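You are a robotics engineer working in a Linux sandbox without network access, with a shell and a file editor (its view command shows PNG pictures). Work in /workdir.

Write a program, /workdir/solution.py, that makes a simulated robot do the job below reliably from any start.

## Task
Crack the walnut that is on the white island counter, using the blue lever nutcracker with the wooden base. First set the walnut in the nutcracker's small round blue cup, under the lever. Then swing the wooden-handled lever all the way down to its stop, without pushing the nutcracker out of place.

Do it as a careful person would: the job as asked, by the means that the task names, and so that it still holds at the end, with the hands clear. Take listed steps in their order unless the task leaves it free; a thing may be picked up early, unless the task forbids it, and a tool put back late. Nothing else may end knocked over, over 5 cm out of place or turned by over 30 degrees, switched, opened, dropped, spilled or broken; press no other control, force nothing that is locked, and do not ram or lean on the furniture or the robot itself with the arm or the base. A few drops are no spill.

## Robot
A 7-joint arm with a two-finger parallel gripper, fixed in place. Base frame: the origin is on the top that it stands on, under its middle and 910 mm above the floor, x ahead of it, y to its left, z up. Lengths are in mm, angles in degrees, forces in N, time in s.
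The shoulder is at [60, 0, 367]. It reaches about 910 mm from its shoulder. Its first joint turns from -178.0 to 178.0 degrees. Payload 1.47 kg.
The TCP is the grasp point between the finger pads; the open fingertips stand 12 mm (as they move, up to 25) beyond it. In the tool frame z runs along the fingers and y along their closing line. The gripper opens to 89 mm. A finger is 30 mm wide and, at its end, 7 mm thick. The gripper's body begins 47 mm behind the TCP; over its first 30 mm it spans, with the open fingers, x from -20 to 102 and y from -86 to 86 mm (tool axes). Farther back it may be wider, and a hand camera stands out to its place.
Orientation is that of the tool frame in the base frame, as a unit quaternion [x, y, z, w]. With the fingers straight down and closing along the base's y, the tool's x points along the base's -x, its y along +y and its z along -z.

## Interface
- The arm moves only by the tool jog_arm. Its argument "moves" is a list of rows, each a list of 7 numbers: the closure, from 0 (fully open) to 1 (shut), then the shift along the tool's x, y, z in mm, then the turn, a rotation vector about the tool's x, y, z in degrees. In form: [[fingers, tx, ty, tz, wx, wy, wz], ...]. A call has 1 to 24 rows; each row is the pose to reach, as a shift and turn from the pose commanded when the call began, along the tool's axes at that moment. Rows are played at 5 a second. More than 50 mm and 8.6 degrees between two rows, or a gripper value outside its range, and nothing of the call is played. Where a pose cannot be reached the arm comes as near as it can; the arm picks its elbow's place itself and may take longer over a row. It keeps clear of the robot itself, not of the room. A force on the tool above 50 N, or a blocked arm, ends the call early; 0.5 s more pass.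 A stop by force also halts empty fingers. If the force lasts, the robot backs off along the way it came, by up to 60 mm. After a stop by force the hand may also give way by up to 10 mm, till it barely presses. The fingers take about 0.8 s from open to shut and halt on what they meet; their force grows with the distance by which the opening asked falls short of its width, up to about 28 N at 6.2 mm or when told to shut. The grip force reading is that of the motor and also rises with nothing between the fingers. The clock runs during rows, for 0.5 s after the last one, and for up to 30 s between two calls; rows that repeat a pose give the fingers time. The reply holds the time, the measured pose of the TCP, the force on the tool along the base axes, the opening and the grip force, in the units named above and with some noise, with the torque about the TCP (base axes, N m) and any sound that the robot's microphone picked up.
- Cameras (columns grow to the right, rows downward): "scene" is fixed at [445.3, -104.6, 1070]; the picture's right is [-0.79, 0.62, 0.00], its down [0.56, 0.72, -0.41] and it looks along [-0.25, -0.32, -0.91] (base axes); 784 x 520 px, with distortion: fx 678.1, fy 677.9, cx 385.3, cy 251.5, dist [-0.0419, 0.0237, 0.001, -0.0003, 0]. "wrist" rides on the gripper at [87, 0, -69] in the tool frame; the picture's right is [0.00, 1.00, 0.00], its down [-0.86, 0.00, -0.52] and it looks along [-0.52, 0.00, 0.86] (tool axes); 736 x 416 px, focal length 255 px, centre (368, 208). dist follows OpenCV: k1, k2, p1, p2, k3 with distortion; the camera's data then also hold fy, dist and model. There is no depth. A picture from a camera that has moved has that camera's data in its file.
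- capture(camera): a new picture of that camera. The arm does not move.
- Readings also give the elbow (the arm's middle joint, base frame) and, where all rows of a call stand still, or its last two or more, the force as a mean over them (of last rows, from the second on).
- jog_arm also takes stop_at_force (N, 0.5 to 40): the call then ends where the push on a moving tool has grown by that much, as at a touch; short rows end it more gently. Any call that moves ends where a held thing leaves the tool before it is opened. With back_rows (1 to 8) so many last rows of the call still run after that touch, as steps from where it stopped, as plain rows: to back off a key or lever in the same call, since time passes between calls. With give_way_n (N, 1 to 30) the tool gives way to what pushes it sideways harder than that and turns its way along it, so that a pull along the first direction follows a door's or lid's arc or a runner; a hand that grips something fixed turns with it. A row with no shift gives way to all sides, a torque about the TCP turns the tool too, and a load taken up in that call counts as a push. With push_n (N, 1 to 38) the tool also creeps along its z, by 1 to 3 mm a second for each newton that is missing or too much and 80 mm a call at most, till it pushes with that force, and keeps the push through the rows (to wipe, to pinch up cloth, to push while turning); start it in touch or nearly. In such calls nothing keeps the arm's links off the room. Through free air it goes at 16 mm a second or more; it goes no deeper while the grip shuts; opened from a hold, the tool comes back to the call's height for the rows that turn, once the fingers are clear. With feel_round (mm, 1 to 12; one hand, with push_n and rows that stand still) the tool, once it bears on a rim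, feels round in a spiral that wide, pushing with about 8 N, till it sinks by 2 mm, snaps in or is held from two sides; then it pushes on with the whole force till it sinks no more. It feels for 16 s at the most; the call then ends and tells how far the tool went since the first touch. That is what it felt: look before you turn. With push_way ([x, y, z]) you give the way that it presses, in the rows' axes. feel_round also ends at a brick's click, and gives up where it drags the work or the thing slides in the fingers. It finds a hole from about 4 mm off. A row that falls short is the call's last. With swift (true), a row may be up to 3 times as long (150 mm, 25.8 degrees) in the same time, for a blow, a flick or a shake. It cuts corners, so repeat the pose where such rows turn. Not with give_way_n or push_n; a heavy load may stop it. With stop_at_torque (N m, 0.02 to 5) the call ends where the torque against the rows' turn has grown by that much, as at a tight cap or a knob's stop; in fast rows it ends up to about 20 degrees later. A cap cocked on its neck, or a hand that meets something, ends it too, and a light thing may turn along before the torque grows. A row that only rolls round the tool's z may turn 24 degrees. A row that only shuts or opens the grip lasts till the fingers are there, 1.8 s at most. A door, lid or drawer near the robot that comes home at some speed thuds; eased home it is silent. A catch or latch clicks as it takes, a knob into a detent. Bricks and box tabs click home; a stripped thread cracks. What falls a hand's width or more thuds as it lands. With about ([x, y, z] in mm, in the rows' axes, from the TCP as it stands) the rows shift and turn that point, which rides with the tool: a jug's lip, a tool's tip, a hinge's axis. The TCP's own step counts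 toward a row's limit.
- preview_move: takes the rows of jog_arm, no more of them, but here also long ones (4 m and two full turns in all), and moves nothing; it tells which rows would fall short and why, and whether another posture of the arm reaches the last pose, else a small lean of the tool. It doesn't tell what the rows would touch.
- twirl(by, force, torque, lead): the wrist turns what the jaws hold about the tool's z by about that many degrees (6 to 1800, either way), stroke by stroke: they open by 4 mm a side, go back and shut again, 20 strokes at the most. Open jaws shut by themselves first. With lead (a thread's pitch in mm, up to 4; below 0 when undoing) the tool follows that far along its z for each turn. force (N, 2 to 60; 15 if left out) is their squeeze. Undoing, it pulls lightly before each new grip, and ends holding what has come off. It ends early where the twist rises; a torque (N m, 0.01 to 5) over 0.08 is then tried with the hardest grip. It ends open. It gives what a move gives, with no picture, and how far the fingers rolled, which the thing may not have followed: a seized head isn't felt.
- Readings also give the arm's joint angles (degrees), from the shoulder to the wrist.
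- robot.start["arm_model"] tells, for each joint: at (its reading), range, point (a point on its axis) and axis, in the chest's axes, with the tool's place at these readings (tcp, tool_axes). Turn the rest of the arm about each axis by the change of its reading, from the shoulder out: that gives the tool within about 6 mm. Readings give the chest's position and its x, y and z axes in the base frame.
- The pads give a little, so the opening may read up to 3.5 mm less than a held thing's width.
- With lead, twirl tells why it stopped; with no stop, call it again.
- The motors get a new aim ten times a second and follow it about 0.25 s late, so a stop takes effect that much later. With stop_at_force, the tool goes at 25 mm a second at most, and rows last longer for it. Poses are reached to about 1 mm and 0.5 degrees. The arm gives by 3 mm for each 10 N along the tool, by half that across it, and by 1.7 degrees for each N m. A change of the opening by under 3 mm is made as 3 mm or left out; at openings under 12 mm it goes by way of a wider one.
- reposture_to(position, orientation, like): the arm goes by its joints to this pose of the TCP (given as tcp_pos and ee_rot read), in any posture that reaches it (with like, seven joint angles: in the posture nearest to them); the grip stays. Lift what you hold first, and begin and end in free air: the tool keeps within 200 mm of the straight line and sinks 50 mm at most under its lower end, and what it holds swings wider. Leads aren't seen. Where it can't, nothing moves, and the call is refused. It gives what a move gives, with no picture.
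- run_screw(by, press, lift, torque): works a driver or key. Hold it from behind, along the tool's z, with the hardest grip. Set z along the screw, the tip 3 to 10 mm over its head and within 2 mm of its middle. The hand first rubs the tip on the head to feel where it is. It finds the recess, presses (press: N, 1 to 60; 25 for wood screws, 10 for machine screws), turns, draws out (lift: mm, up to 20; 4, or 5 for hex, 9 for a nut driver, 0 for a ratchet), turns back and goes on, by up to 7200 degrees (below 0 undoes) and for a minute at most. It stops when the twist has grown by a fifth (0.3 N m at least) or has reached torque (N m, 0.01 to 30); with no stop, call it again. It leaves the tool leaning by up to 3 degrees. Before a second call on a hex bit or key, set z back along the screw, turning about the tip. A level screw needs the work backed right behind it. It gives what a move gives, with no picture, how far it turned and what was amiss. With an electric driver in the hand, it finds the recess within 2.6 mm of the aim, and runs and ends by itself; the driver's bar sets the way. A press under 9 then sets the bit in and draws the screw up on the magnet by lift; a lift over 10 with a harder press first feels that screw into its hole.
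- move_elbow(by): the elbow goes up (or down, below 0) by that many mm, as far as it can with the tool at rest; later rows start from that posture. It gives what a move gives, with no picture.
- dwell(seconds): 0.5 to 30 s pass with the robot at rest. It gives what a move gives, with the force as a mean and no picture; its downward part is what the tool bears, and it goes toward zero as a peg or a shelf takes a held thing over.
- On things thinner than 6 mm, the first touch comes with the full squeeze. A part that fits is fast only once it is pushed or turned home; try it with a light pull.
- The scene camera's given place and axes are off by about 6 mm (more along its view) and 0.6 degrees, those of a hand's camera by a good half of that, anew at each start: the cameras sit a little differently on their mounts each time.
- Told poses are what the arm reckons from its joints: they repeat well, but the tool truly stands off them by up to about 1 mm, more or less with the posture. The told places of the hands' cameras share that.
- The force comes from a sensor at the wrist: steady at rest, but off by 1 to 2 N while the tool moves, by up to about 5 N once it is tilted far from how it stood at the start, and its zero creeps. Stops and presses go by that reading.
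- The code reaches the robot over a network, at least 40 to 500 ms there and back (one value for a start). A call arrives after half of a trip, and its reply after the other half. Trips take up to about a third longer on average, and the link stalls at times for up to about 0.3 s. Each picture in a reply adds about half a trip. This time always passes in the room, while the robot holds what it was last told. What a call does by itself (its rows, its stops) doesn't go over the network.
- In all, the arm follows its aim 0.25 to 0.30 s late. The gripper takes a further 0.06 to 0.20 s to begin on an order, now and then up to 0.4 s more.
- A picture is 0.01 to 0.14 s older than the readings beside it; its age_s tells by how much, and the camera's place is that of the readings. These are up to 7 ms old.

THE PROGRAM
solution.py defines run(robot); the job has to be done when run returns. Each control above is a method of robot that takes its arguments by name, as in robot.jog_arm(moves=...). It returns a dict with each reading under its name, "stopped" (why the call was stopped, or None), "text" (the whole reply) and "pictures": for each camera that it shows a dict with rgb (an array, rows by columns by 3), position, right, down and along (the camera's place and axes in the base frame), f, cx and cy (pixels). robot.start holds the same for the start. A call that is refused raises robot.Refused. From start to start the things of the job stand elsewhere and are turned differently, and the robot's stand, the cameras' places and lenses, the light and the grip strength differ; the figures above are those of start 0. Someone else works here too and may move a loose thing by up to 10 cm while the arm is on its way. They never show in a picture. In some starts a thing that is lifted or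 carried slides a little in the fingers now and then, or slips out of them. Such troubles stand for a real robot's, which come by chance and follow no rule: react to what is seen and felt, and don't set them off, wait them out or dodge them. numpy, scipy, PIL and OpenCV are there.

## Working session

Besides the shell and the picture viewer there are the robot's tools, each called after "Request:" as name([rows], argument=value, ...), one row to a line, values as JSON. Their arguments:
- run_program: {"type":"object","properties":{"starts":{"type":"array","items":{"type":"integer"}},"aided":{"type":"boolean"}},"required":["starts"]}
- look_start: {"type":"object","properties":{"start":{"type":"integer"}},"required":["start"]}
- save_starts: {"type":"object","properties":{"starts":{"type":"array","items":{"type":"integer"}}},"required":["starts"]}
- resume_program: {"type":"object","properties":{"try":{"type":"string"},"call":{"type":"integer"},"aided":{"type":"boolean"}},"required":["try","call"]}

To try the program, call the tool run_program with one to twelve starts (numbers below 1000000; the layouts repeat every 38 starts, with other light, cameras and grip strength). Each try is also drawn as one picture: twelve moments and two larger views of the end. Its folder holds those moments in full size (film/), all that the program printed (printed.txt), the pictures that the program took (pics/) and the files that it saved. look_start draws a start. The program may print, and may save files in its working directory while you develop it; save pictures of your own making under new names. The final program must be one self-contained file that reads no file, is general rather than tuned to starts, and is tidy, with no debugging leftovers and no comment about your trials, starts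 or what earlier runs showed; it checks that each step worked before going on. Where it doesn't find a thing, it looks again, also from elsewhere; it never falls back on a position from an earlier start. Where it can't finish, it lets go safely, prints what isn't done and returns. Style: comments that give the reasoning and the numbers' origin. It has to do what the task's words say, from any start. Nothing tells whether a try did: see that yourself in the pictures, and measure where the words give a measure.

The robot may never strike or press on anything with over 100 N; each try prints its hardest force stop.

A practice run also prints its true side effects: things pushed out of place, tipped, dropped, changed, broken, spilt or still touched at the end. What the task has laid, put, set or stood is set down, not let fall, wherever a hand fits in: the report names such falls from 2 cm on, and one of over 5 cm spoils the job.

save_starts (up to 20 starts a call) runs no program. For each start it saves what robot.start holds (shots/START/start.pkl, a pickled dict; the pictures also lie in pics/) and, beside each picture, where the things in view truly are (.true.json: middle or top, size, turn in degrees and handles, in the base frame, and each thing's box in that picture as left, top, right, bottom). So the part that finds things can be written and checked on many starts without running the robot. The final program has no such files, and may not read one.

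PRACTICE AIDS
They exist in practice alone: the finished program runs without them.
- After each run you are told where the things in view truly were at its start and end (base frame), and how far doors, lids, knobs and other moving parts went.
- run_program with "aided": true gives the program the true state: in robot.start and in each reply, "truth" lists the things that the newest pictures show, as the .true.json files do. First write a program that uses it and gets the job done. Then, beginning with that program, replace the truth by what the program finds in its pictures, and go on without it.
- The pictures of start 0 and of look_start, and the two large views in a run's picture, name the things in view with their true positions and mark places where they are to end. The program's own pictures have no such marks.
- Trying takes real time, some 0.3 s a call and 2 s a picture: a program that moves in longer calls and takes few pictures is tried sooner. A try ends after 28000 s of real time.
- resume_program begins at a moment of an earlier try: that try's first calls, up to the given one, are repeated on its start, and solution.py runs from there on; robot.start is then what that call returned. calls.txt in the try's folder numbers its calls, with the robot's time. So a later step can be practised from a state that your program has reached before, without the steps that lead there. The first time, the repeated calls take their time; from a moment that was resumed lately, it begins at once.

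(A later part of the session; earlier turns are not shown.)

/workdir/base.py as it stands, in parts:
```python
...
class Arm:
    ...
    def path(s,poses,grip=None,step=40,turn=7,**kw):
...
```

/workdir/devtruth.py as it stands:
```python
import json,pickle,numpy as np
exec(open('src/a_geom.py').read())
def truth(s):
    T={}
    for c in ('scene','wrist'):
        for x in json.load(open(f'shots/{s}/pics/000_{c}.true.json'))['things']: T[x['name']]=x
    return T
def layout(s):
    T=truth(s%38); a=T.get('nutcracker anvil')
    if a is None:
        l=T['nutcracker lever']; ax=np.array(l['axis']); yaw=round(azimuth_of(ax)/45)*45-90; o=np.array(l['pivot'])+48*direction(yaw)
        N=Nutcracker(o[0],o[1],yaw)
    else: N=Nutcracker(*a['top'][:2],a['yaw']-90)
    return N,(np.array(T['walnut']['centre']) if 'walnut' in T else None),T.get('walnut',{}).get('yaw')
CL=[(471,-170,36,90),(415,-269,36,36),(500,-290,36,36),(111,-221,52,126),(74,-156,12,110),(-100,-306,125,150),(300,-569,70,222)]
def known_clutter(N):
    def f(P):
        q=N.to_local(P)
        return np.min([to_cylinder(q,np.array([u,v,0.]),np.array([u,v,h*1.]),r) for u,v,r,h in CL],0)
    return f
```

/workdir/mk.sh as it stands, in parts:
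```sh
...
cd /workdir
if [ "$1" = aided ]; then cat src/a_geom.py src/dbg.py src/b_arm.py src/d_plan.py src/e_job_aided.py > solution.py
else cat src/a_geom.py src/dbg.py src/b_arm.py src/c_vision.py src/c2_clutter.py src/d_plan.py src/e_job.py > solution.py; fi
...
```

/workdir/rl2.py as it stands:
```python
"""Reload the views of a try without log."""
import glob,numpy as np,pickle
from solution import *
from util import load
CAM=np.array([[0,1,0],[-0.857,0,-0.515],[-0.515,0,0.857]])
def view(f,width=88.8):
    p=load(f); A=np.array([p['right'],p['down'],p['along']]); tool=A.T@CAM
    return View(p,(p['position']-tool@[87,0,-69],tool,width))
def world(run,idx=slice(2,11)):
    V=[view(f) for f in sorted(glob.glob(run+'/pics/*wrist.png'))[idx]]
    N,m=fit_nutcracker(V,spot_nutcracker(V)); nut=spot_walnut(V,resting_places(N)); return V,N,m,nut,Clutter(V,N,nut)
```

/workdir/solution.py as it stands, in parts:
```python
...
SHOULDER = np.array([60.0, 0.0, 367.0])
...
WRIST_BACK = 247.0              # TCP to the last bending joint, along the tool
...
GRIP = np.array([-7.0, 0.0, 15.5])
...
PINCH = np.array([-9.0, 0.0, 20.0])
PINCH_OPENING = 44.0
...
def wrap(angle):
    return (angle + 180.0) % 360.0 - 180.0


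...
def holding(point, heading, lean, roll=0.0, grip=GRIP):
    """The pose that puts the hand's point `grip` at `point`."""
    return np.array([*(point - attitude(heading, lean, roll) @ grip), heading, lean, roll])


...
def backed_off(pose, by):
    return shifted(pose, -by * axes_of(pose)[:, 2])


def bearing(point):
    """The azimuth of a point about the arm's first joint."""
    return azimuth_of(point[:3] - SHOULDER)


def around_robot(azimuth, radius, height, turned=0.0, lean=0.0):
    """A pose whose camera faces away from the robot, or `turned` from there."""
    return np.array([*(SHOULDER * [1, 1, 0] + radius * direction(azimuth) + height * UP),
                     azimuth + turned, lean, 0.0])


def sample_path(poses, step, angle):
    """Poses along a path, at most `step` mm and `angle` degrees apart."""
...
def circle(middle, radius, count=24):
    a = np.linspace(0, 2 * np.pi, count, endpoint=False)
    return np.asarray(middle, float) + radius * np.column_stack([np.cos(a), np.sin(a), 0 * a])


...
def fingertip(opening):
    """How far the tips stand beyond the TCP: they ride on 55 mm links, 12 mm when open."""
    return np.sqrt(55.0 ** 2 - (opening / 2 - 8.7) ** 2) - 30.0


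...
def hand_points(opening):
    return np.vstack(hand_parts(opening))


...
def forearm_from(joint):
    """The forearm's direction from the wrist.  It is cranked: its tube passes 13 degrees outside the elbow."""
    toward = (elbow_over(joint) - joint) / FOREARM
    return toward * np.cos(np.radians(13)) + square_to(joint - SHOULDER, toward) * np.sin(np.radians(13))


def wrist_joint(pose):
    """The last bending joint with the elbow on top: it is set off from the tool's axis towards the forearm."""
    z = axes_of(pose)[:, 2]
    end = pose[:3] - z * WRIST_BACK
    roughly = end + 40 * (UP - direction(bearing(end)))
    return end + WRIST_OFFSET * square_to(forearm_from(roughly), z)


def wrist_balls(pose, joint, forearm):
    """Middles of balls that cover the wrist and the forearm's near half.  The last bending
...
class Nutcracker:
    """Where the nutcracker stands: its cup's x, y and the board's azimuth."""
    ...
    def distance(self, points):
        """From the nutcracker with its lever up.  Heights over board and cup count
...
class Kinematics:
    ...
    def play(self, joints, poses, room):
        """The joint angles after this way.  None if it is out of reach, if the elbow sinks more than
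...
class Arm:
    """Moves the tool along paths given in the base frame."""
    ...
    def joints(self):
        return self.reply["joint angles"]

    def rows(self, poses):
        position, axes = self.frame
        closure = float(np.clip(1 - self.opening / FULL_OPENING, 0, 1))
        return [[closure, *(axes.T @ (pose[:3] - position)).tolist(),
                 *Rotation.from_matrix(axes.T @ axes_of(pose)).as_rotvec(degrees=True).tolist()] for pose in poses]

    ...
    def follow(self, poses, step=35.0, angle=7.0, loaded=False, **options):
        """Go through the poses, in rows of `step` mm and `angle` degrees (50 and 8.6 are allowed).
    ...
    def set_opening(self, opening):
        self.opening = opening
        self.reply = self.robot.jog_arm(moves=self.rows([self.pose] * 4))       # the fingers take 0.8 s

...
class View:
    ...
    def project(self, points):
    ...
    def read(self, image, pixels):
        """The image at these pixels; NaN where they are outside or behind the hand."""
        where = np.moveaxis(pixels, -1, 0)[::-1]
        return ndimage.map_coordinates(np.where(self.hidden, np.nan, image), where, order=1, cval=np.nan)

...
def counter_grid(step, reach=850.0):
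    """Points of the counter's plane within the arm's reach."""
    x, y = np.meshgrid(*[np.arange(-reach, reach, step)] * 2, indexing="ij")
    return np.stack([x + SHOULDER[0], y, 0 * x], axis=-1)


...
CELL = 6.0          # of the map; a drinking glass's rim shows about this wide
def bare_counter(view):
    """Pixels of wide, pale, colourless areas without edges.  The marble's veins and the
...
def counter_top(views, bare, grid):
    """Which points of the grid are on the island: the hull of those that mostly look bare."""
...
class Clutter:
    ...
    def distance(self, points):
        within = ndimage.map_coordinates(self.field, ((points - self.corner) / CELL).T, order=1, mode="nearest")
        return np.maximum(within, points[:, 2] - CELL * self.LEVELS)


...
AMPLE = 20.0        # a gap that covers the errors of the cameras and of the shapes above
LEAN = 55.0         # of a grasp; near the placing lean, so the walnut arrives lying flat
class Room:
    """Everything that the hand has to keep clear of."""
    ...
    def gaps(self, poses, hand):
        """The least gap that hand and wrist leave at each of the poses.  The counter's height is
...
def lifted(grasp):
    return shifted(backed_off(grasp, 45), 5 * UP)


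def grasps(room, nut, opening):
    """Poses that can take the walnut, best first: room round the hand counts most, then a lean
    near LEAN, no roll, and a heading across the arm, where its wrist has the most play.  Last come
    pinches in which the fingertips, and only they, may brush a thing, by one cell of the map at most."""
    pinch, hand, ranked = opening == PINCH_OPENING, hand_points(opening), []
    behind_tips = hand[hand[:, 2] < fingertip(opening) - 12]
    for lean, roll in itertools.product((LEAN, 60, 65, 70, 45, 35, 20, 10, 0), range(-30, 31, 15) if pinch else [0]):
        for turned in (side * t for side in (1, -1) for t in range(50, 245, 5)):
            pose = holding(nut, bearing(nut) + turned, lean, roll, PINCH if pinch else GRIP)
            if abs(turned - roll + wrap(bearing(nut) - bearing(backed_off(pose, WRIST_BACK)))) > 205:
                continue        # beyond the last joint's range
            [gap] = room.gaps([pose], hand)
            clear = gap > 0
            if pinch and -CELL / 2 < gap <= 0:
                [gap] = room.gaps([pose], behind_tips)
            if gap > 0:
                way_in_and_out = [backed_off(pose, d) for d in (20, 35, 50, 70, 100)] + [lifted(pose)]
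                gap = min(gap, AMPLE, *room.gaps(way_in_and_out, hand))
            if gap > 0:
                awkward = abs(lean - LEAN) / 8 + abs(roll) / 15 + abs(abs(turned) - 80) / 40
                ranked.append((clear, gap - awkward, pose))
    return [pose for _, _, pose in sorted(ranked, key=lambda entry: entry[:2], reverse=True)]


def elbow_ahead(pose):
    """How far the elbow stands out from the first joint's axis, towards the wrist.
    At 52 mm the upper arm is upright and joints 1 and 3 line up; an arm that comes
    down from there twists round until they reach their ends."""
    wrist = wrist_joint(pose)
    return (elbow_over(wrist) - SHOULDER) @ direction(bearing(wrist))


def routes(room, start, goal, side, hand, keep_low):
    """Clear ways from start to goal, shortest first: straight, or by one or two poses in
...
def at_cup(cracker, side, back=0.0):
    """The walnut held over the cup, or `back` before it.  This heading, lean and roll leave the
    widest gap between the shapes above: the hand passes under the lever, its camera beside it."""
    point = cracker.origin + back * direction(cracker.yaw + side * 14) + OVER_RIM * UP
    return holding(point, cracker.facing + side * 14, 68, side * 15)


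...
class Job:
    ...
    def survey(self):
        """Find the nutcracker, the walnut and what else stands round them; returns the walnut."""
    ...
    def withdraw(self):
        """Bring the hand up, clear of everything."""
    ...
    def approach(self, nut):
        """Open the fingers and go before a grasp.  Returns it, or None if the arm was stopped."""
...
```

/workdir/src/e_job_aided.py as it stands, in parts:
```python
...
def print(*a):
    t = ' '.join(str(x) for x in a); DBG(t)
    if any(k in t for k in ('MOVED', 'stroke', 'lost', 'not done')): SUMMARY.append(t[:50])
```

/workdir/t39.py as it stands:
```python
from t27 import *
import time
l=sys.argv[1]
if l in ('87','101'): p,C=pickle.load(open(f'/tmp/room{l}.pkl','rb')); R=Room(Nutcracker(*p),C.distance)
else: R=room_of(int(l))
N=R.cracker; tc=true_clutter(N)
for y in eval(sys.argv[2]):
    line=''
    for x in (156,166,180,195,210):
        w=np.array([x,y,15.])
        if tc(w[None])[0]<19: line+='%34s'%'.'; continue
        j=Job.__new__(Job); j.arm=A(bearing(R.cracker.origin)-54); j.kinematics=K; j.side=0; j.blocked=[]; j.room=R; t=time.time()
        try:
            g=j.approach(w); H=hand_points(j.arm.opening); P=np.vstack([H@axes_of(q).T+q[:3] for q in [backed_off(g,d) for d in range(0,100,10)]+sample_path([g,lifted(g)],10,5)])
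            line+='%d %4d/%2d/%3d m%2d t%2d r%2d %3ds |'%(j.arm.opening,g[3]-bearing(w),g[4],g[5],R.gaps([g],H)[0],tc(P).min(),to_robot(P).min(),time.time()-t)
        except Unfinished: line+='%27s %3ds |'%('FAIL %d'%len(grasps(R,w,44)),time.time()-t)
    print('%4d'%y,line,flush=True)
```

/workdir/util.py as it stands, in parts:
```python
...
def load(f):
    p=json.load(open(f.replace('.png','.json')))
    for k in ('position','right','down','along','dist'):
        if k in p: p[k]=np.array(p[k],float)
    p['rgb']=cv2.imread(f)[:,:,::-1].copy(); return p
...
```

```bash
cd /workdir && export OMP_NUM_THREADS=1 && cat /tmp/a.txt; python3 - <<'EOF'
s=open('solution.py').read()
def rep(a,b):
    global s
    assert s.count(a)==1,(s.count(a),a)
    s=s.replace(a,b)
a=s.index('def grasps(room, nut, opening):'); b=s.index('def elbow_ahead')
s=s[:a]+'''def grasps(room, nut, opening):
    """Poses that can take the walnut, best first: room round the hand counts most, then a lean
    near LEAN, no roll, and a heading across the arm, where its wrist has the most play.  Last come
    pinches in which the fingertips, and only they, may brush a thing, by one cell of the map at most."""
    hand, ranked = hand_points(opening), []
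    behind_tips = hand[hand[:, 2] < fingertip(opening) - 12]
    grip, least, leans, rolls = GRIP, 2, (LEAN, 60, 65, 45, 35, 20, 10, 0), [0]
    if opening == PINCH_OPENING:
        grip, least, leans, rolls = PINCH, 0, (*leans, 70), range(-30, 31, 15)
    for lean, roll, side, turned in itertools.product(leans, rolls, (1, -1), range(50, 245, 5)):
        pose = holding(nut, bearing(nut) + side * turned, lean, roll, grip)
        if abs(side * turned - roll + wrap(bearing(nut) - bearing(backed_off(pose, WRIST_BACK)))) > 205:
            continue        # beyond the last joint's range
        [gap] = room.gaps([pose], hand)
        clear = gap > 0
        if grip is PINCH and -CELL / 2 < gap <= 0:
            [gap] = room.gaps([pose], behind_tips)
        if gap > least:
            way_in_and_out = [backed_off(pose, d) for d in (20, 35, 50, 70, 100)] + [lifted(pose)]
            gap = min(gap, AMPLE, *room.gaps(way_in_and_out, hand))
        if gap > least:
            ranked.append((clear, gap - abs(lean - LEAN) / 8 - abs(roll) / 15 - abs(turned - 80) / 40, pose))
    return [pose for _, _, pose in sorted(ranked, key=lambda entry: entry[:2], reverse=True)]


'''+s[b:]
open('solution.py','w').write(s)
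EOF
pkill -f t39.py; cp solution.py cand.py; cat > wrap_tail.txt <<'EOF'


_run = run
_approach = Job.approach


def _logged(self, nut):
    g = _approach(self, nut)
    print("approach", nut.round(1), self.arm.opening, None if g is None else (g.round(), self.room.gaps([g], hand_points(self.arm.opening)).round(1)), np.round(self.arm.joints()))
    return g


Job.approach = _logged


def run(robot):
    class Spy:
        last = None

        def __getattr__(self, name):
            value = getattr(robot, name)
            if name in ("jog_arm", "reposture_to"):
                def call(**kw):
                    reply = value(**kw)
                    for line in reply["text"].splitlines():
                        if any(w in line for w in ("leant", "hardest", "blocked", "stopped in", "fell", "left the")) and line != Spy.last:
                            print(reply["clock"], line[:110], reply["tcp_pos"], reply["ft_force"])
                            if "hardest" in line:
                                Spy.last = line
                    return reply
                return call
            return value
    _run(Spy())
EOF
cat cand.py wrap_tail.txt > solution.py; ls -d runs/*start87; tail -12 runs/03[01]_start87/calls.txt runs/029_start87/calls.txt 2>/dev/null | tr '\n' ';'
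```

```text
   0 52  120/70/  0 m 1 t 0 r 2   6s |52  115/70/  0 m 2 t 4 r 2   6s |52  110/70/  0 m 2 t 6 r 5   4s |44  100/60/  0 m 1 t 6 r 0  12s |44   70/35/ 30 m-1 t-2 r 2  16s |
  30 44  200/35/ 30 m 4 t 7 r 8  31s |44 -145/35/ 30 m 2 t 5 r 6  43s |44   85/70/-15 m 0 t-3 r 0  13s |44 -115/55/  0 m 0 t 5 r 0  20s |                     FAIL 1  29s |
runs/029_start87
runs/030_start87
runs/031_start87
```

Request:
resume_program(try="036_start101", call=41)

```text
start 101: the program ran to its end; ended at 331 s after 121 calls; force stops 0; side effects: none; picture: runs/037_start101/film.png
truly, at the start (base frame, mm): walnut middle [159.0, -59.0, 15.0], turned -164.0 degrees; nutcracker anvil top [481.0, -438.0, 32.0], turned -135.0 degrees; nutcracker lever middle [442.0, -399.0, 204.0], turned to -0.0 degrees (shut 0.0, open 55.0)
truly, at the end (base frame, mm): nutcracker anvil top [481.0, -438.0, 32.0], turned -135.0 degrees; nutcracker lever middle [442.0, -399.0, 204.0], turned to -0.0 degrees (shut 0.0, open 55.0); nutcracker middle [433.0, -391.0, 51.0], turned -135.0 degrees; batter jug middle [554.0, -224.0, 63.0], turned -105.0 degrees
truly, parts that move: nutcracker lever turns from 0 (shut) to 55 (open) degrees: -0 at the start, -0 to 55 on the way, -0 at the end; napkin drawer slides from 0 (shut) to 316 (open) mm: 0 at the start, 0 to 0 on the way, 0 at the end; ramekin drawer slides from 0 (shut) to 316 (open) mm: 0 at the start, 0 to 0 on the way, 0 at the end; waffle iron lid turns from 0 (shut) to 102 (open) degrees: -0 at the start, -0 to -0 on the way, -0 at the end; waffle iron switch turns from 0 (shut) to 44 (open) degrees: -0 at the start, -0 to -0 on the way, -0 at the end; citrus press lever turns from 0 (shut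) to 55 (open) degrees: -0 at the start, -0 to -0 on the way, -0 at the end; cookie mold drawer slides from 0 (shut) to 316 (open) mm: 0 at the start, 0 to 0 on the way, 0 at the end
approach [165.   14.9  15. ] 44.0 (array([168.,  -1.,  30., 108.,  70., -15.]), array([0.8])) [-102.   54.   39.  132.  -15.   76. -164.]
157.8 stopped in row 13: the force on the tool changed by as much as was asked; the commanded pose now lies on the r [180.4, -41.0, 29.9] [-0.9, 0.3, -0.5]
approach [175.5 -26.9  15. ] 52.0 (array([181., -37.,  28., 117.,  65.,   0.]), array([9.])) [ -86.   47.   33.  127.  -10.   77. -156.]
252.6 stopped in row 8: the force on the tool changed by as much as was asked; the commanded pose now lies on the ro [470.3, -435.2, 65.7] [0.3, 1.6, 1.5]
The walnut is cracked: the lever has been down to its stop.
```

View /workdir/runs/037_start101/film.png

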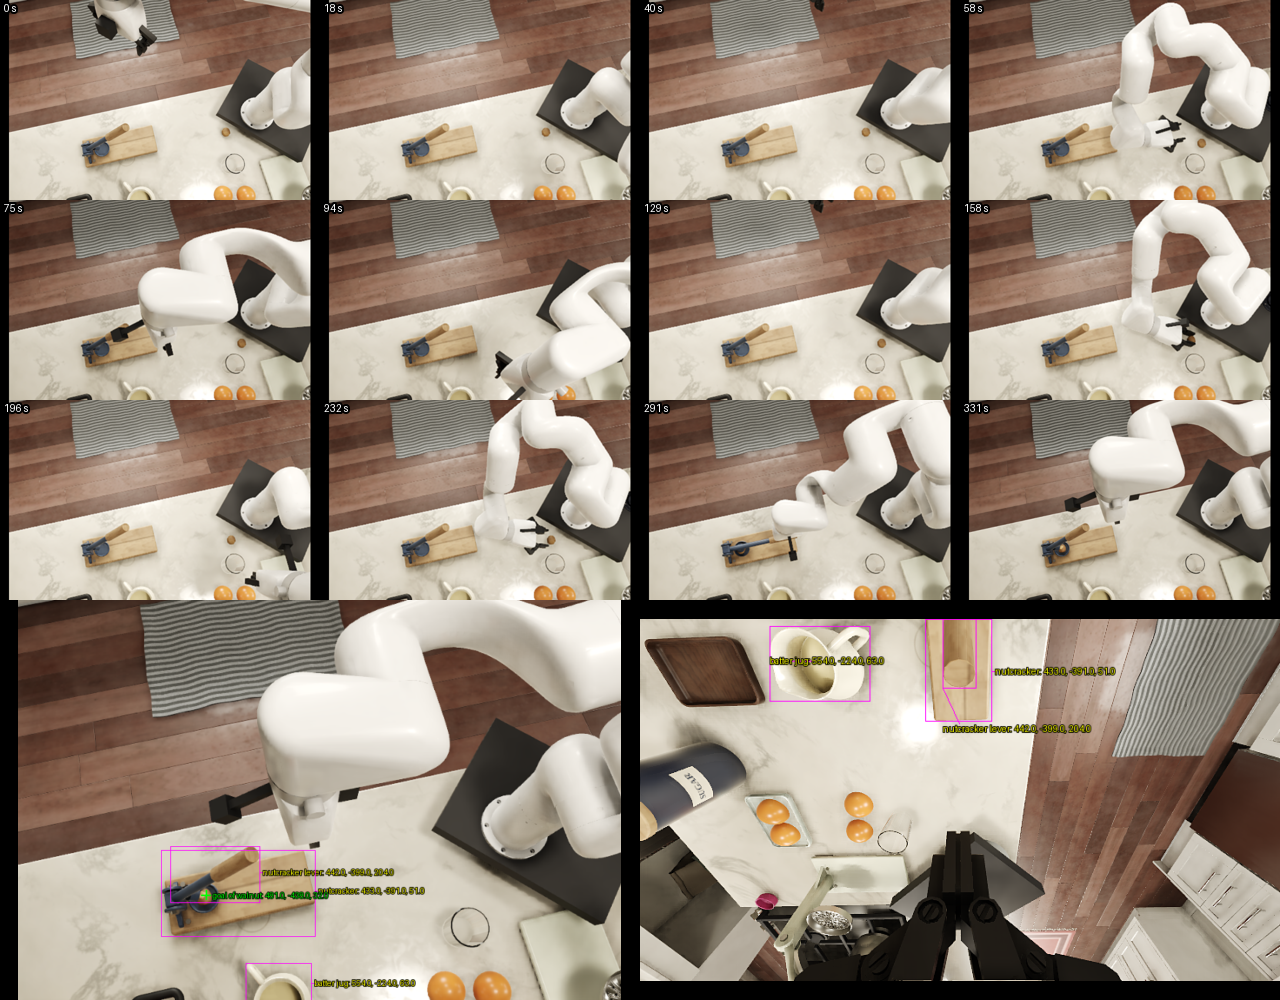

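```bash
cd /workdir && sed -n 62,100p runs/037_start101/calls.txt | tr '\n' ';'; ls runs/037_start101/pics/*.png | xargs -n1 basename | tr '\n' ' '; wc -l runs/029_start87/calls.txt; cat /tmp/a.txt
```

```text
62 108.1 s jog_arm;63 108.2 s capture;64 113.3 s jog_arm;65 114.6 s reposture_to;66 128.8 s jog_arm;67 130.6 s jog_arm;68 134.4 s preview_move;69 139.9 s jog_arm;70 143.2 s jog_arm;71 143.4 s capture;72 146.9 s jog_arm;73 147.0 s capture;74 149.4 s jog_arm;75 151.3 s jog_arm;76 152.8 s jog_arm;77 157.8 s jog_arm;78 158.7 s jog_arm;79 160.6 s jog_arm;80 162.9 s jog_arm;81 164.1 s preview_move;82 169.8 s jog_arm;83 172.5 s jog_arm;84 174.4 s reposture_to;85 175.3 s jog_arm;86 176.2 s reposture_to;87 177.5 s jog_arm;88 177.7 s capture;89 181.5 s jog_arm;90 181.7 s capture;91 183.7 s jog_arm;92 183.9 s capture;93 186.1 s jog_arm;94 186.2 s capture;95 188.2 s jog_arm;96 188.4 s capture;97 190.5 s jog_arm;98 190.7 s capture;99 195.9 s jog_arm;100 196.0 s capture;060_wrist.png 063_wrist.png 065_wrist.png 067_wrist.png 070_wrist.png 072_wrist.png 075_wrist.png 077_wrist.png 079_wrist.png 082_wrist.png 093_wrist.png 095_wrist.png 113_wrist.png 116_wrist.png 118_wrist.png 120_wrist.png 122_wrist.png 124_wrist.png 127_wrist.png 129_wrist.png 131_wrist.png 133_wrist.png 144_wrist.png 147_wrist.png 153_wrist.png 157_wrist.png 165_wrist.png 171_wrist.png 192_wrist.png 40 runs/029_start87/calls.txt
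   0 52  120/70/  0 m 1 t 0 r 2   6s |52  115/70/  0 m 2 t 4 r 2   6s |52  110/70/  0 m 2 t 6 r 5   4s |44  100/60/  0 m 1 t 6 r 0  12s |44   70/35/ 30 m-1 t-2 r 2  16s |
  30 44  200/35/ 30 m 4 t 7 r 8  31s |44 -145/35/ 30 m 2 t 5 r 6  43s |44   85/70/-15 m 0 t-3 r 0  13s |44 -115/55/  0 m 0 t 5 r 0  20s |                     FAIL 1  29s |
```

```bash
cd /workdir && cat > push_tail.txt <<'EOF'


_do = Job.do


def _pushed(self):
    nut = self.survey()
    g = self.approach(nut)
    self.arm.set_opening(0)
    self.arm.follow([backed_off(g, 30)], step=10)
    self.arm.follow([backed_off(g, PUSH)], step=2)
    self.arm.follow([backed_off(g, 100)], step=10)
    self.withdraw()
    print("pushed")
    _do(self)


Job.do = _pushed
PUSH = 2
EOF
cat cand.py wrap_tail.txt push_tail.txt > solution.py
```

```text
(no output)
```

Request:
resume_program(try="036_start101", call=41)

```text
start 101: the program ran to its end; ended at 274 s after 71 calls; force stops 0; side effects: nutcracker lever was not taken as far as it goes; picture: runs/038_start101/film.png
truly, at the start (base frame, mm): walnut middle [159.0, -59.0, 15.0], turned -164.0 degrees; nutcracker anvil top [481.0, -438.0, 32.0], turned -135.0 degrees; nutcracker lever middle [442.0, -399.0, 204.0], turned to -0.0 degrees (shut 0.0, open 55.0)
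truly, at the end (base frame, mm): walnut middle [158.0, 34.0, 15.0], turned -165.0 degrees; nutcracker anvil top [481.0, -438.0, 32.0], turned -135.0 degrees; nutcracker lever middle [442.0, -399.0, 204.0], turned to -0.0 degrees (shut 0.0, open 55.0)
truly, parts that move: nutcracker lever turns from 0 (shut) to 55 (open) degrees: -0 at the start, -0 to -0 on the way, -0 at the end; waffle iron lid turns from 0 (shut) to 102 (open) degrees: -0 at the start, -0 to -0 on the way, -0 at the end; citrus press lever turns from 0 (shut) to 55 (open) degrees: -0 at the start, -0 to -0 on the way, -0 at the end; napkin drawer slides from 0 (shut) to 316 (open) mm: 0 at the start, 0 to 0 on the way, 0 at the end; cookie mold drawer slides from 0 (shut) to 316 (open) mm: 0 at the start, 0 to 0 on the way, 0 at the end; waffle iron switch turns from 0 (shut) to 44 (open) degrees: -0 at the start, -0 to -0 on the way, -0 at the end
approach [165.1  14.9  15. ] 44.0 (array([169.,   1.,  31., 113.,  65., -15.]), array([0.4])) [-100.   50.   42.  136.  -16.   73. -163.]
pushed
Not done, the walnut is not cracked: the hand cannot get at the walnut where it lies.
```

```bash
cd /workdir && export OMP_NUM_THREADS=1 && cp cand.py solution.py && sed -n 66,112p runs/038_start101/calls.txt | tr '\n' ';'; ls runs/038_start101/pics/*.png | xargs -n1 basename | tr '\n' ' '; cat > t40.py <<'EOF'
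from t18 import *
from rl2 import world
import os
if not os.path.exists('/tmp/room38r.pkl'):
    V,N,m,nut,C=world('runs/038_start101',slice(-9,None)); pickle.dump((N.place,C,nut),open('/tmp/room38r.pkl','wb'))
p,C,nut=pickle.load(open('/tmp/room38r.pkl','rb')); R=Room(Nutcracker(*p),C.distance); N=R.cracker
if __name__=='__main__':
    print(nut); G=grasps(R,nut,44); print(len(G))
    for g in G[:20]:
        j=wrist_joint(g); side=np.sign(g[3]-bearing(nut)); st=around_robot(-45,580,400); q0=K.play([-45,-15.3,0,117.5,0,78,0.],[around_robot(-45,400,420),st],R)
        ws=list(itertools.islice(routes(R,st,backed_off(g,100),side,hand_points(44)[::2],False),20))
        ok=[K.play(q0,[st,*w],R) is not None for w in ws]; ok2=[K.play(q0,[st,*w,g,lifted(g)],R) for w in ws]
        out=list(itertools.islice(routes(R,lifted(g),at_cup(N,side,130),side,hand_points(34)[::2],True),20))
        print((g-[0,0,0,bearing(nut),0,0]).round(),R.gaps([g],hand_points(44)).round(1),round(np.linalg.norm(j-SHOULDER)),len(ws),sum(ok),sum(x is not None for x in ok2),len(out),flush=True)
EOF
timeout 500 python3 t40.py
```

```text
66 123.3 s jog_arm;67 125.0 s jog_arm;68 128.4 s preview_move;69 133.9 s jog_arm;70 137.2 s jog_arm;71 139.4 s jog_arm;72 141.6 s jog_arm;73 145.2 s jog_arm;74 147.9 s jog_arm;75 148.7 s preview_move;76 154.0 s jog_arm;77 156.7 s jog_arm;78 158.6 s reposture_to;79 159.5 s jog_arm;80 160.4 s reposture_to;81 161.7 s jog_arm;82 161.9 s capture;83 165.6 s jog_arm;84 165.8 s capture;85 167.8 s jog_arm;86 167.9 s capture;87 170.2 s jog_arm;88 170.3 s capture;89 172.4 s jog_arm;90 172.6 s capture;91 174.6 s jog_arm;92 174.8 s capture;93 179.8 s jog_arm;94 180.0 s capture;95 182.0 s jog_arm;96 182.2 s capture;97 184.4 s jog_arm;98 184.6 s capture;99 186.6 s jog_arm;100 186.7 s capture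;101 191.8 s jog_arm;102 193.1 s reposture_to;103 203.1 s jog_arm;104 204.8 s jog_arm;105 221.1 s preview_move;106 225.7 s preview_move;107 236.9 s preview_move;108 241.2 s preview_move;109 252.1 s preview_move;110 256.6 s preview_move;111 270.0 s preview_move;112 274.2 s preview_move;061_wrist.png 063_wrist.png 066_wrist.png 068_wrist.png 070_wrist.png 073_wrist.png 076_wrist.png 078_wrist.png 080_wrist.png 083_wrist.png 107_wrist.png 110_wrist.png 112_wrist.png 114_wrist.png 116_wrist.png 119_wrist.png 121_wrist.png 123_wrist.png 126_wrist.png 128_wrist.png [157.1243453   33.51121867  15.        ]
21
[ 158.   40.   36. -155.   35.   30.] [4.7] 201 20 15 15 20
[ 162.   44.   34. -145.   55.   15.] [0.1] 291 20 14 14 20
[158.  40.  36. 205.  35.  30.] [4.7] 201 20 20 20 20
[ 158.   40.   36. -160.   35.   30.] [3.3] 203 20 0 0 20
[ 161.   41.   35. -150.   45.   15.] [0.6] 246 20 17 17 20
[ 159.   40.   36. -165.   35.   30.] [2.7] 204 20 0 0 20
[ 159.   38.   36. -160.   35.   15.] [2.6] 202 0 0 0 20
[158.  40.  36. 200.  35.  30.] [3.3] 203 20 20 20 20
[162.  44.  34. 215.  55.  15.] [0.1] 291 20 20 20 20
[ 159.   38.   36. -165.   35.   15.] [1.3] 203 0 0 0 20
[159.  40.  36. 195.  35.  30.] [2.7] 204 20 20 20 20
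[ 160.   38.   36. -170.   35.   15.] [1.4] 204 20 17 17 20
[161.  41.  35. 210.  45.  15.] [0.6] 246 20 19 19 20
[159.  38.  36. 200.  35.  15.] [2.6] 202 0 0 0 20
[159.  38.  36. 195.  35.  15.] [1.3] 203 0 0 0 20
[160.  38.  36. 190.  35.  15.] [1.4] 204 20 20 20 20
[ 157.   40.   36. -150.   35.   30.] [0.2] 199 20 12 12 0
[159.  40.  36. 190.  35.  30.] [0.6] 205 20 20 20 20
[156.  38.  36. 175.  20.  30.] [1.4] 137 20 20 0 0
[155.  38.  36. 180.  20.  30.] [1.5] 136 20 20 0 0
```

```bash
cd /workdir && cat > prev_tail.txt <<'EOF'


def _can(self, poses):
    path = sample_path([self.pose, *poses], 40, 12)
    keep = np.unique(np.linspace(len(path) - 1, 0, self.MAX_ROWS).round().astype(int))
    try:
        answer = self.robot.preview_move(moves=self.rows([path[i] for i in keep]))
    except self.robot.Refused as e:
        print("refused", e)
        return False
    print(np.round(poses).astype(int).tolist(), len(path), answer["text"][:420].replace("\n", " / "))
    return "fall short" not in answer["text"]


Arm.can_follow = _can
EOF
cat cand.py wrap_tail.txt prev_tail.txt > solution.py
```

```text
(no output)
```

Request:
resume_program(try="038_start101", call=78)

```text
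start 101: the program ran to its end; ended at 1483 s after 388 calls; force stops 0; side effects: nutcracker lever was not taken as far as it goes; picture: runs/039_start101/film.png
truly, at the start (base frame, mm): walnut middle [159.0, -59.0, 15.0], turned -164.0 degrees; nutcracker anvil top [481.0, -438.0, 32.0], turned -135.0 degrees; nutcracker lever middle [442.0, -399.0, 204.0], turned to -0.0 degrees (shut 0.0, open 55.0)
truly, at the end (base frame, mm): walnut middle [486.0, -439.0, 47.0], turned 40.0 degrees; nutcracker anvil top [481.0, -438.0, 32.0], turned -135.0 degrees; nutcracker lever middle [441.0, -399.0, 204.0], turned to -0.0 degrees (shut 0.0, open 55.0); nutcracker middle [433.0, -391.0, 51.0], turned -135.0 degrees
truly, parts that move: nutcracker lever turns from 0 (shut) to 55 (open) degrees: -0 at the start, -0 to -0 on the way, -0 at the end; waffle iron lid turns from 0 (shut) to 102 (open) degrees: -0 at the start, -0 to -0 on the way, -0 at the end; citrus press lever turns from 0 (shut) to 55 (open) degrees: -0 at the start, -0 to -0 on the way, -0 at the end; cookie mold drawer slides from 0 (shut) to 316 (open) mm: 0 at the start, 0 to 0 on the way, 0 at the end; waffle iron switch turns from 0 (shut) to 44 (open) degrees: -0 at the start, -0 to -0 on the way, -0 at the end
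rt by 4.0 mm and 0.0 degrees; another posture of the arm reaches the last pose)
[[240, -158, 65, 39, 55, 0], [224, -32, 91, 134, 55, 15], [167, 27, 34, 134, 55, 15], [193, 1, 64, 134, 55, 15]] 23 would fall short: row 21 (row 21: the arm would meet the robot's body; short by 4.0 mm and 0.0 degrees; another posture of the arm reaches the last pose)
[[211, -50, 83, 124, 60, -15], [163, 22, 33, 124, 60, -15], [185, -11, 60, 124, 60, -15]] 8 would fall short: row 6 (row 6: the arm would meet the robot's body; short by 6.0 mm and 0.0 degrees; another posture of the arm reaches the last pose)
[[230, -169, 65, 35, 55, 0], [268, -120, 65, 50, 55, 0], [211, -50, 83, 124, 60, -15], [163, 22, 33, 124, 60, -15], [185, -11, 60, 124, 60, -15]] 24 would fall short: row 22 (row 22: the arm would meet the robot's body; short by 6.0 mm and 0.0 degrees; another posture of the arm reaches the last pose)
[[218, -45, 83, 129, 60, -15], [164, 22, 33, 129, 60, -15], [188, -8, 60, 129, 60, -15]] 7 every row is in reach
approach [157.4  33.7  15. ] 44.0 (array([164.,  22.,  33., 129.,  60., -15.]), array([1.5])) [ -83.   41.   42.  141.  -12.   69. -167.]
1418.8 stopped in row 5: the force on the tool changed by as much as was asked; the commanded pose now lies on the ro [199.5, -22.4, 65.2] [0.2, -0.5, -2.4]
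[[224, -32, 91, 134, 55, 15], [167, 27, 34, 134, 55, 15], [192, 0, 64, 134, 55, 15]] 8 would fall short: row 6 (row 6: the arm would meet the robot's body; short by 6.0 mm and 0.0 degrees; another posture of the arm reaches the last pose)
[[234, -165, 65, 36, 55, 0], [224, -32, 91, 134, 55, 15], [167, 27, 34, 134, 55, 15], [192, 0, 64, 134, 55, 15]] 24 would fall short: row 22 (row 22: the arm would meet the robot's body; short by 6.0 mm and 0.0 degrees; another posture of the arm reaches the last pose)
[[210, -63, 64, 119, 70, 0], [165, 20, 30, 119, 70, 0], [185, -17, 51, 119, 70, 0]] 8 every row is in reach
approach [157.2  33.3  15. ] 44.0 (array([165.,  20.,  30., 119.,  70.,   0.]), array([1.4])) [ -85.   50.   34.  133.  -10.   74. -154.]
[[244, -286, 65, 53, 55, 0], [358, -368, 74, -31, 68, 15], [470, -435, 74, -31, 68, 15]] 20 every row is in reach
1465.4 stopped in row 8: the force on the tool changed by as much as was asked; the commanded pose now lies on the ro [470.1, -434.2, 64.3] [0.6, 0.4, 1.3]
Not done, the walnut is not cracked: the walnut would not stay in the hand or the cup.
[[247, -420, 220, 44, 55, 0], [425, -451, 400, 29, 0, 0]] 15 every row is in reach
```

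```bash
cd /workdir && cp cand.py solution.py; grep -v '^\[\[' runs/039_start101/printed.txt | cut -c1-200 | sed 's/the force on the tool changed by as much as was asked; the commanded pose now lies on the r*o*//'; grep '^\[\[' runs/039_start101/printed.txt | sed -E 's/.*\[([-0-9, ]*)\], \[[-0-9, ]*\]\] ([0-9]+) /\1 | \2 /' | cut -c1-150 | head -24
```

```text
221.1 the wrist leant on something, up to 8 N [207.6, 94.3, 105.9] [-0.4, -0.7, 0.2]
approach [157.1  33.1  15. ] 44.0 (array([ 161.,   41.,   35., -131.,   45.,   15.]), array([0.8])) [-64. -42. 112. 148.  32.  71. 157.]
224.8 the wrist leant on something, up to 7 N [176.4, 58.3, 60.0] [0.2, -0.6, 0.2]
226.7 the wrist leant on something, up to 11 N [170.4, 51.6, 49.5] [0.1, -0.6, 0.3]
226.7 stopped in row 3:  [170.4, 51.6, 49.5] [0.1, -0.6, 0.3]
228.2 the wrist leant on something, up to 11 N [208.3, 93.7, 106.7] [0.0, -0.3, -0.1]
235.9 the wrist leant on something, up to 5 N [208.1, 93.6, 106.4] [0.2, -0.5, 0.2]
281.4 the wrist leant on something, up to 30 N [214.2, 119.4, 146.0] [1.5, -4.7, -0.4]
281.4 stopped in row 4: the arm was blocked; the commanded pose is now the measured one [214.2, 119.4, 146.0] [1.5, -4.7, -0.4]
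286.2 the wrist leant on something, up to 16 N [438.9, 293.7, 400.0] [-0.4, -0.3, -0.4]
approach [157.2  33.3  15. ] 44.0 (array([162.,  40.,  35., 219.,  45.,  15.]), array([0.7])) [  13.   15.   19.  148.  -10.   63. -162.]
328.2 stopped in row 3:  [173.9, 50.2, 51.2] [-0.1, -0.7, 0.6]
approach [157.2  33.8  15. ] 44.0 (array([ 160.,   38.,   36., -151.,   35.,   15.]), array([1.5])) [117.  19. -86. 159.  20.  58. 175.]
471.3 the wrist leant on something, up to 26 N [564.2, 229.2, 383.9] [-0.2, -0.9, -0.1]
approach [156.9  34.2  15. ] 44.0 (array([157.,  41.,  36., 224.,  35.,  30.]), array([2.])) [  24.   -0.   12.  161.   -6.   54. -153.]
approach [156.6  34.2  15. ] 44.0 (array([157.,  41.,  36., 225.,  35.,  30.]), array([2.])) [  26.   -1.   10.  161.   -6.   54. -154.]
approach [156.8  34.1  15. ] 44.0 (array([157.,  41.,  36., 224.,  35.,  30.]), array([2.])) [  27.   -1.   10.  161.   -6.   54. -154.]
approach [156.9  33.8  15. ] 44.0 (array([157.,  41.,  36., 224.,  35.,  30.]), array([1.8])) [  25.   -0.   11.  161.   -6.   54. -154.]
approach [156.4  34.1  15. ] 44.0 (array([157.,  41.,  36., 225.,  35.,  30.]), array([2.])) [  26.   -1.   10.  161.   -6.   54. -154.]
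approach [156.5  33.9  15. ] 44.0 (array([157.,  41.,  36., 224.,  35.,  30.]), array([2.1])) [  18.   -0.   18.  161.   -6.   54. -154.]
approach [157.2  33.4  15. ] 44.0 (array([165.,  25.,  34., 134.,  55.,   0.]), array([1.5])) [ -78.   33.   43.  146.   -8.   65. -155.]
1392.2 stopped in row 3:  [212.6, -24.6, 82.4] [0.5, -0.8, -1.5]
approach [157.4  33.7  15. ] 44.0 (array([164.,  22.,  33., 129.,  60., -15.]), array([1.5])) [ -83.   41.   42.  141.  -12.   69. -167.]
1418.8 stopped in row 5:  [199.5, -22.4, 65.2] [0.2, -0.5, -2.4]
approach [157.2  33.3  15. ] 44.0 (array([165.,  20.,  30., 119.,  70.,   0.]), array([1.4])) [ -85.   50.   34.  133.  -10.   74. -154.]
1465.4 stopped in row 8:  [470.1, -434.2, 64.3] [0.6, 0.4, 1.3]
Not done, the walnut is not cracked: the walnut would not stay in the hand or the cup.
161, 41, 35, -131, 45, 15 | 31 every row is in reach
160, 37, 36, -151, 35, 15 | 23 would fall short: row 21 (row 21: the arm would meet the robot's body; short by 19.0 mm and 0.0 degrees; another postur
160, 38, 36, -146, 35, 15 | 23 would fall short: row 21 (row 21: the arm would meet the robot's body; short by 21.0 mm and 0.0 degrees; another postur
160, 38, 36, -146, 35, 15 | 26 would fall short: row 22 (row 22: the arm would meet the robot's body; short by 21.0 mm and 0.0 degrees; another postur
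160, 37, 36, -156, 35, 15 | 23 would fall short: row 21 (row 21: the arm would meet the robot's body; short by 18.0 mm and 0.0 degrees; another postur
160, 37, 36, -156, 35, 15 | 28 would fall short: row 22 (row 22: the arm would meet the robot's body; short by 18.0 mm and 0.0 degrees; another postur
371, 339, 370, -63, 55, 0 | 18 every row is in reach
424, 282, 370, -72, 55, 0 | 15 every row is in reach
160, 37, 36, -151, 35, 15 | 26 would fall short: row 22 (row 22: the arm would meet the robot's body; short by 19.0 mm and 0.0 degrees; another postur
160, 37, 36, -151, 35, 15 | 27 would fall short: row 22 (row 22: the arm would meet the robot's body; short by 19.0 mm and 0.0 degrees; another postur
160, 38, 36, -146, 35, 15 | 26 would fall short: row 22 (row 22: the arm would meet the robot's body; short by 22.0 mm and 0.0 degrees; another postur
160, 38, 36, -146, 35, 15 | 27 would fall short: row 22 (row 22: the arm would meet the robot's body; short by 22.0 mm and 0.0 degrees; another postur
162, 40, 35, 219, 45, 15 | 28 every row is in reach
160, 38, 36, 204, 35, 15 | 19 would fall short: row 17 (row 17: the arm would meet the robot's body; short by 18.0 mm and 0.0 degrees; another posture
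160, 38, 36, 204, 35, 15 | 17 would fall short: row 15 (row 15: the arm would meet the robot's body; short by 18.0 mm and 0.0 degrees; another posture
158, 41, 36, 219, 35, 30 | 7 would fall short: row 5 (row 5: the arm would meet the robot's body; short by 15.0 mm and 0.0 degrees; another posture of
158, 41, 36, 219, 35, 30 | 21 would fall short: row 19 (row 19: the arm would meet the robot's body; short by 15.0 mm and 0.0 degrees; another posture
159, 40, 36, 214, 35, 30 | 7 would fall short: row 5 (row 5: the arm would meet the robot's body; short by 10.0 mm and 0.0 degrees; another posture of
159, 40, 36, 214, 35, 30 | 20 would fall short: row 18 (row 18: the arm would meet the robot's body; short by 10.0 mm and 0.0 degrees; another posture
158, 41, 36, 224, 35, 30 | 7 would fall short: row 5 (row 5: the arm would meet the robot's body; short by 21.0 mm and 0.0 degrees; another posture of
158, 41, 36, 224, 35, 30 | 21 would fall short: row 19 (row 19: the arm would meet the robot's body; short by 21.0 mm and 0.0 degrees; another posture
159, 40, 36, 209, 35, 30 | 8 would fall short: row 6 (row 6: the arm would meet the robot's body; short by 4.0 mm and 0.0 degrees; another posture of 
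159, 40, 36, 209, 35, 30 | 20 would fall short: row 18 (row 18: the arm would meet the robot's body; short by 4.0 mm and 0.0 degrees; another posture 
465, 218, 370, 138, 55, 0 | 16 every row is in reach
```

View /workdir/runs/039_start101/film.png

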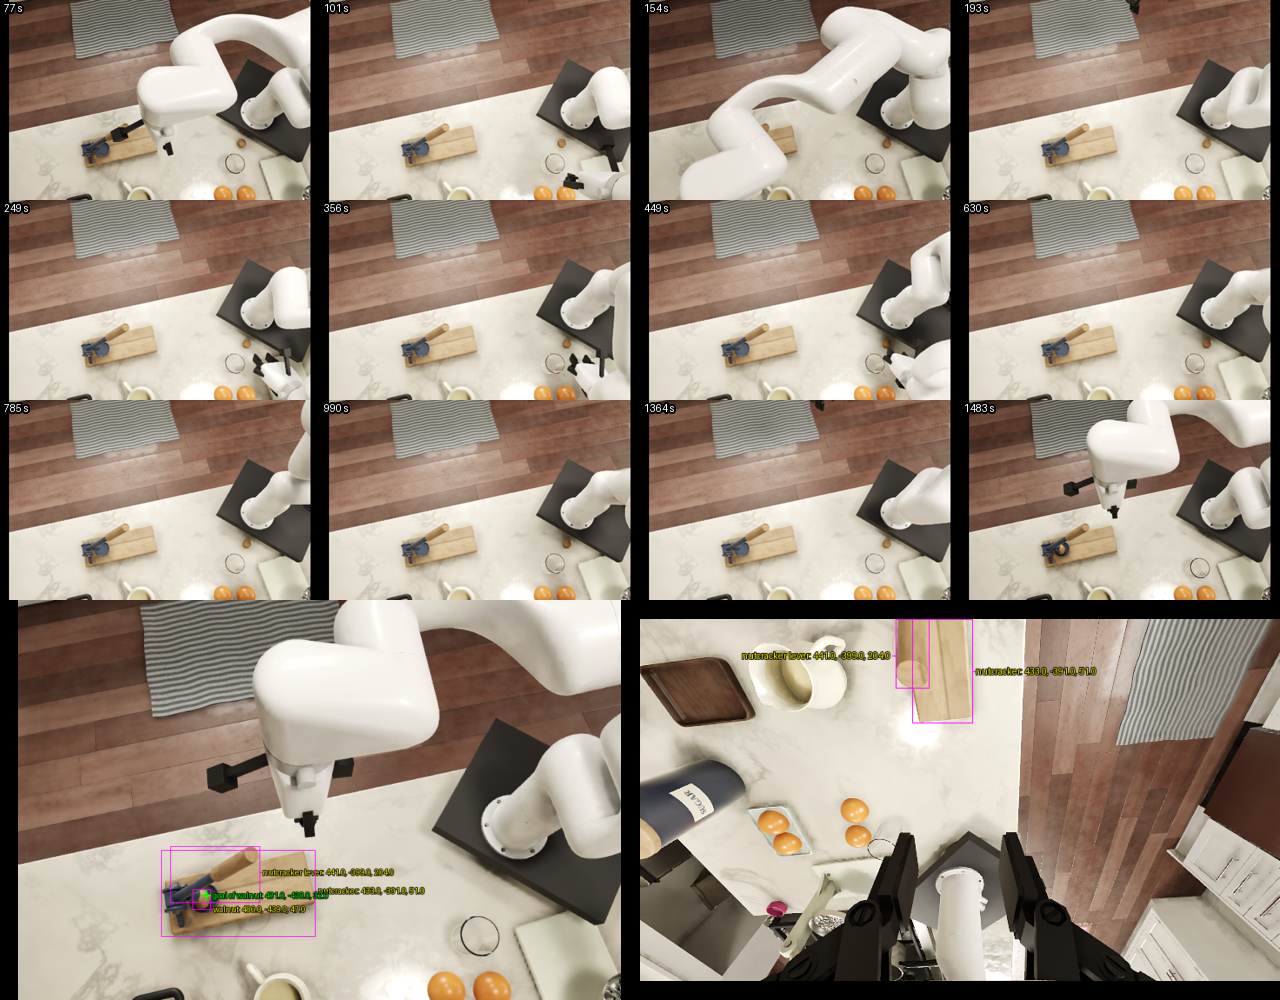

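```bash
cd /workdir && export OMP_NUM_THREADS=1 && python3 - <<'EOF'
import glob,cv2,numpy as np,pickle,json
from solution import *
from rl2 import *
V,N,m,nut,C=world('runs/038_start101',slice(-9,None))
h=((C.field<=3).astype(int)*np.arange(1,51)).max(2)*6
img=cv2.applyColorMap(np.clip(h*0.85,0,255).astype(np.uint8),cv2.COLORMAP_JET); img[h==0]=255
bare=[bare_counter(v) for v in V]; top=counter_top(V,bare,counter_grid(CELL)); img[(h==0)&~top]=200
img=cv2.resize(img[::-1,::-1],None,fx=3,fy=3,interpolation=cv2.INTER_NEAREST)
def px(p): q=(np.array(p[:2])-C.corner[:2])/6; return int((h.shape[1]-1-q[1])*3),int((h.shape[0]-1-q[0])*3)
for p,c in (([60,0],(0,0,0)),(nut,(0,100,200)),(N.origin,(255,0,0))): cv2.circle(img,px(p),6,c,-1)
g=np.array([207.6,94.3,105.9,-131,45,15]); j=wrist_joint(g); B=wrist_balls(g,j,forearm_from(j)); print(B.round(),C.distance(B).round())
for b in B: cv2.circle(img,px(b),20,(255,0,255),1)
ims=[]
for v in (V[4],V[5]):
    im=v.picture['rgb'][...,::-1].copy()
    for b in B[:2]: cv2.circle(im,tuple(v.project(b).astype(int).tolist()),5,(255,0,255),-1)
    ims.append(im)
r=np.vstack(ims); img=img[10:10+r.shape[0],100:760]
cv2.imwrite('/tmp/m.png',np.hstack([img,r]))
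for f in glob.glob('shots/*/pics/*.true.json'):
    for t in json.load(open(f))['things']:
        if 'citrus' in t['name']: print(f,t); break
EOF
```

```text
[[307. 209. 258.]
 [322. 226. 281.]
 [284. 188. 334.]
 [320. 155. 336.]
 [300. 149. 398.]
 [269. 175. 401.]
 [254. 162. 468.]] [160. 186. 195. 180. 170. 187. 177.]
```

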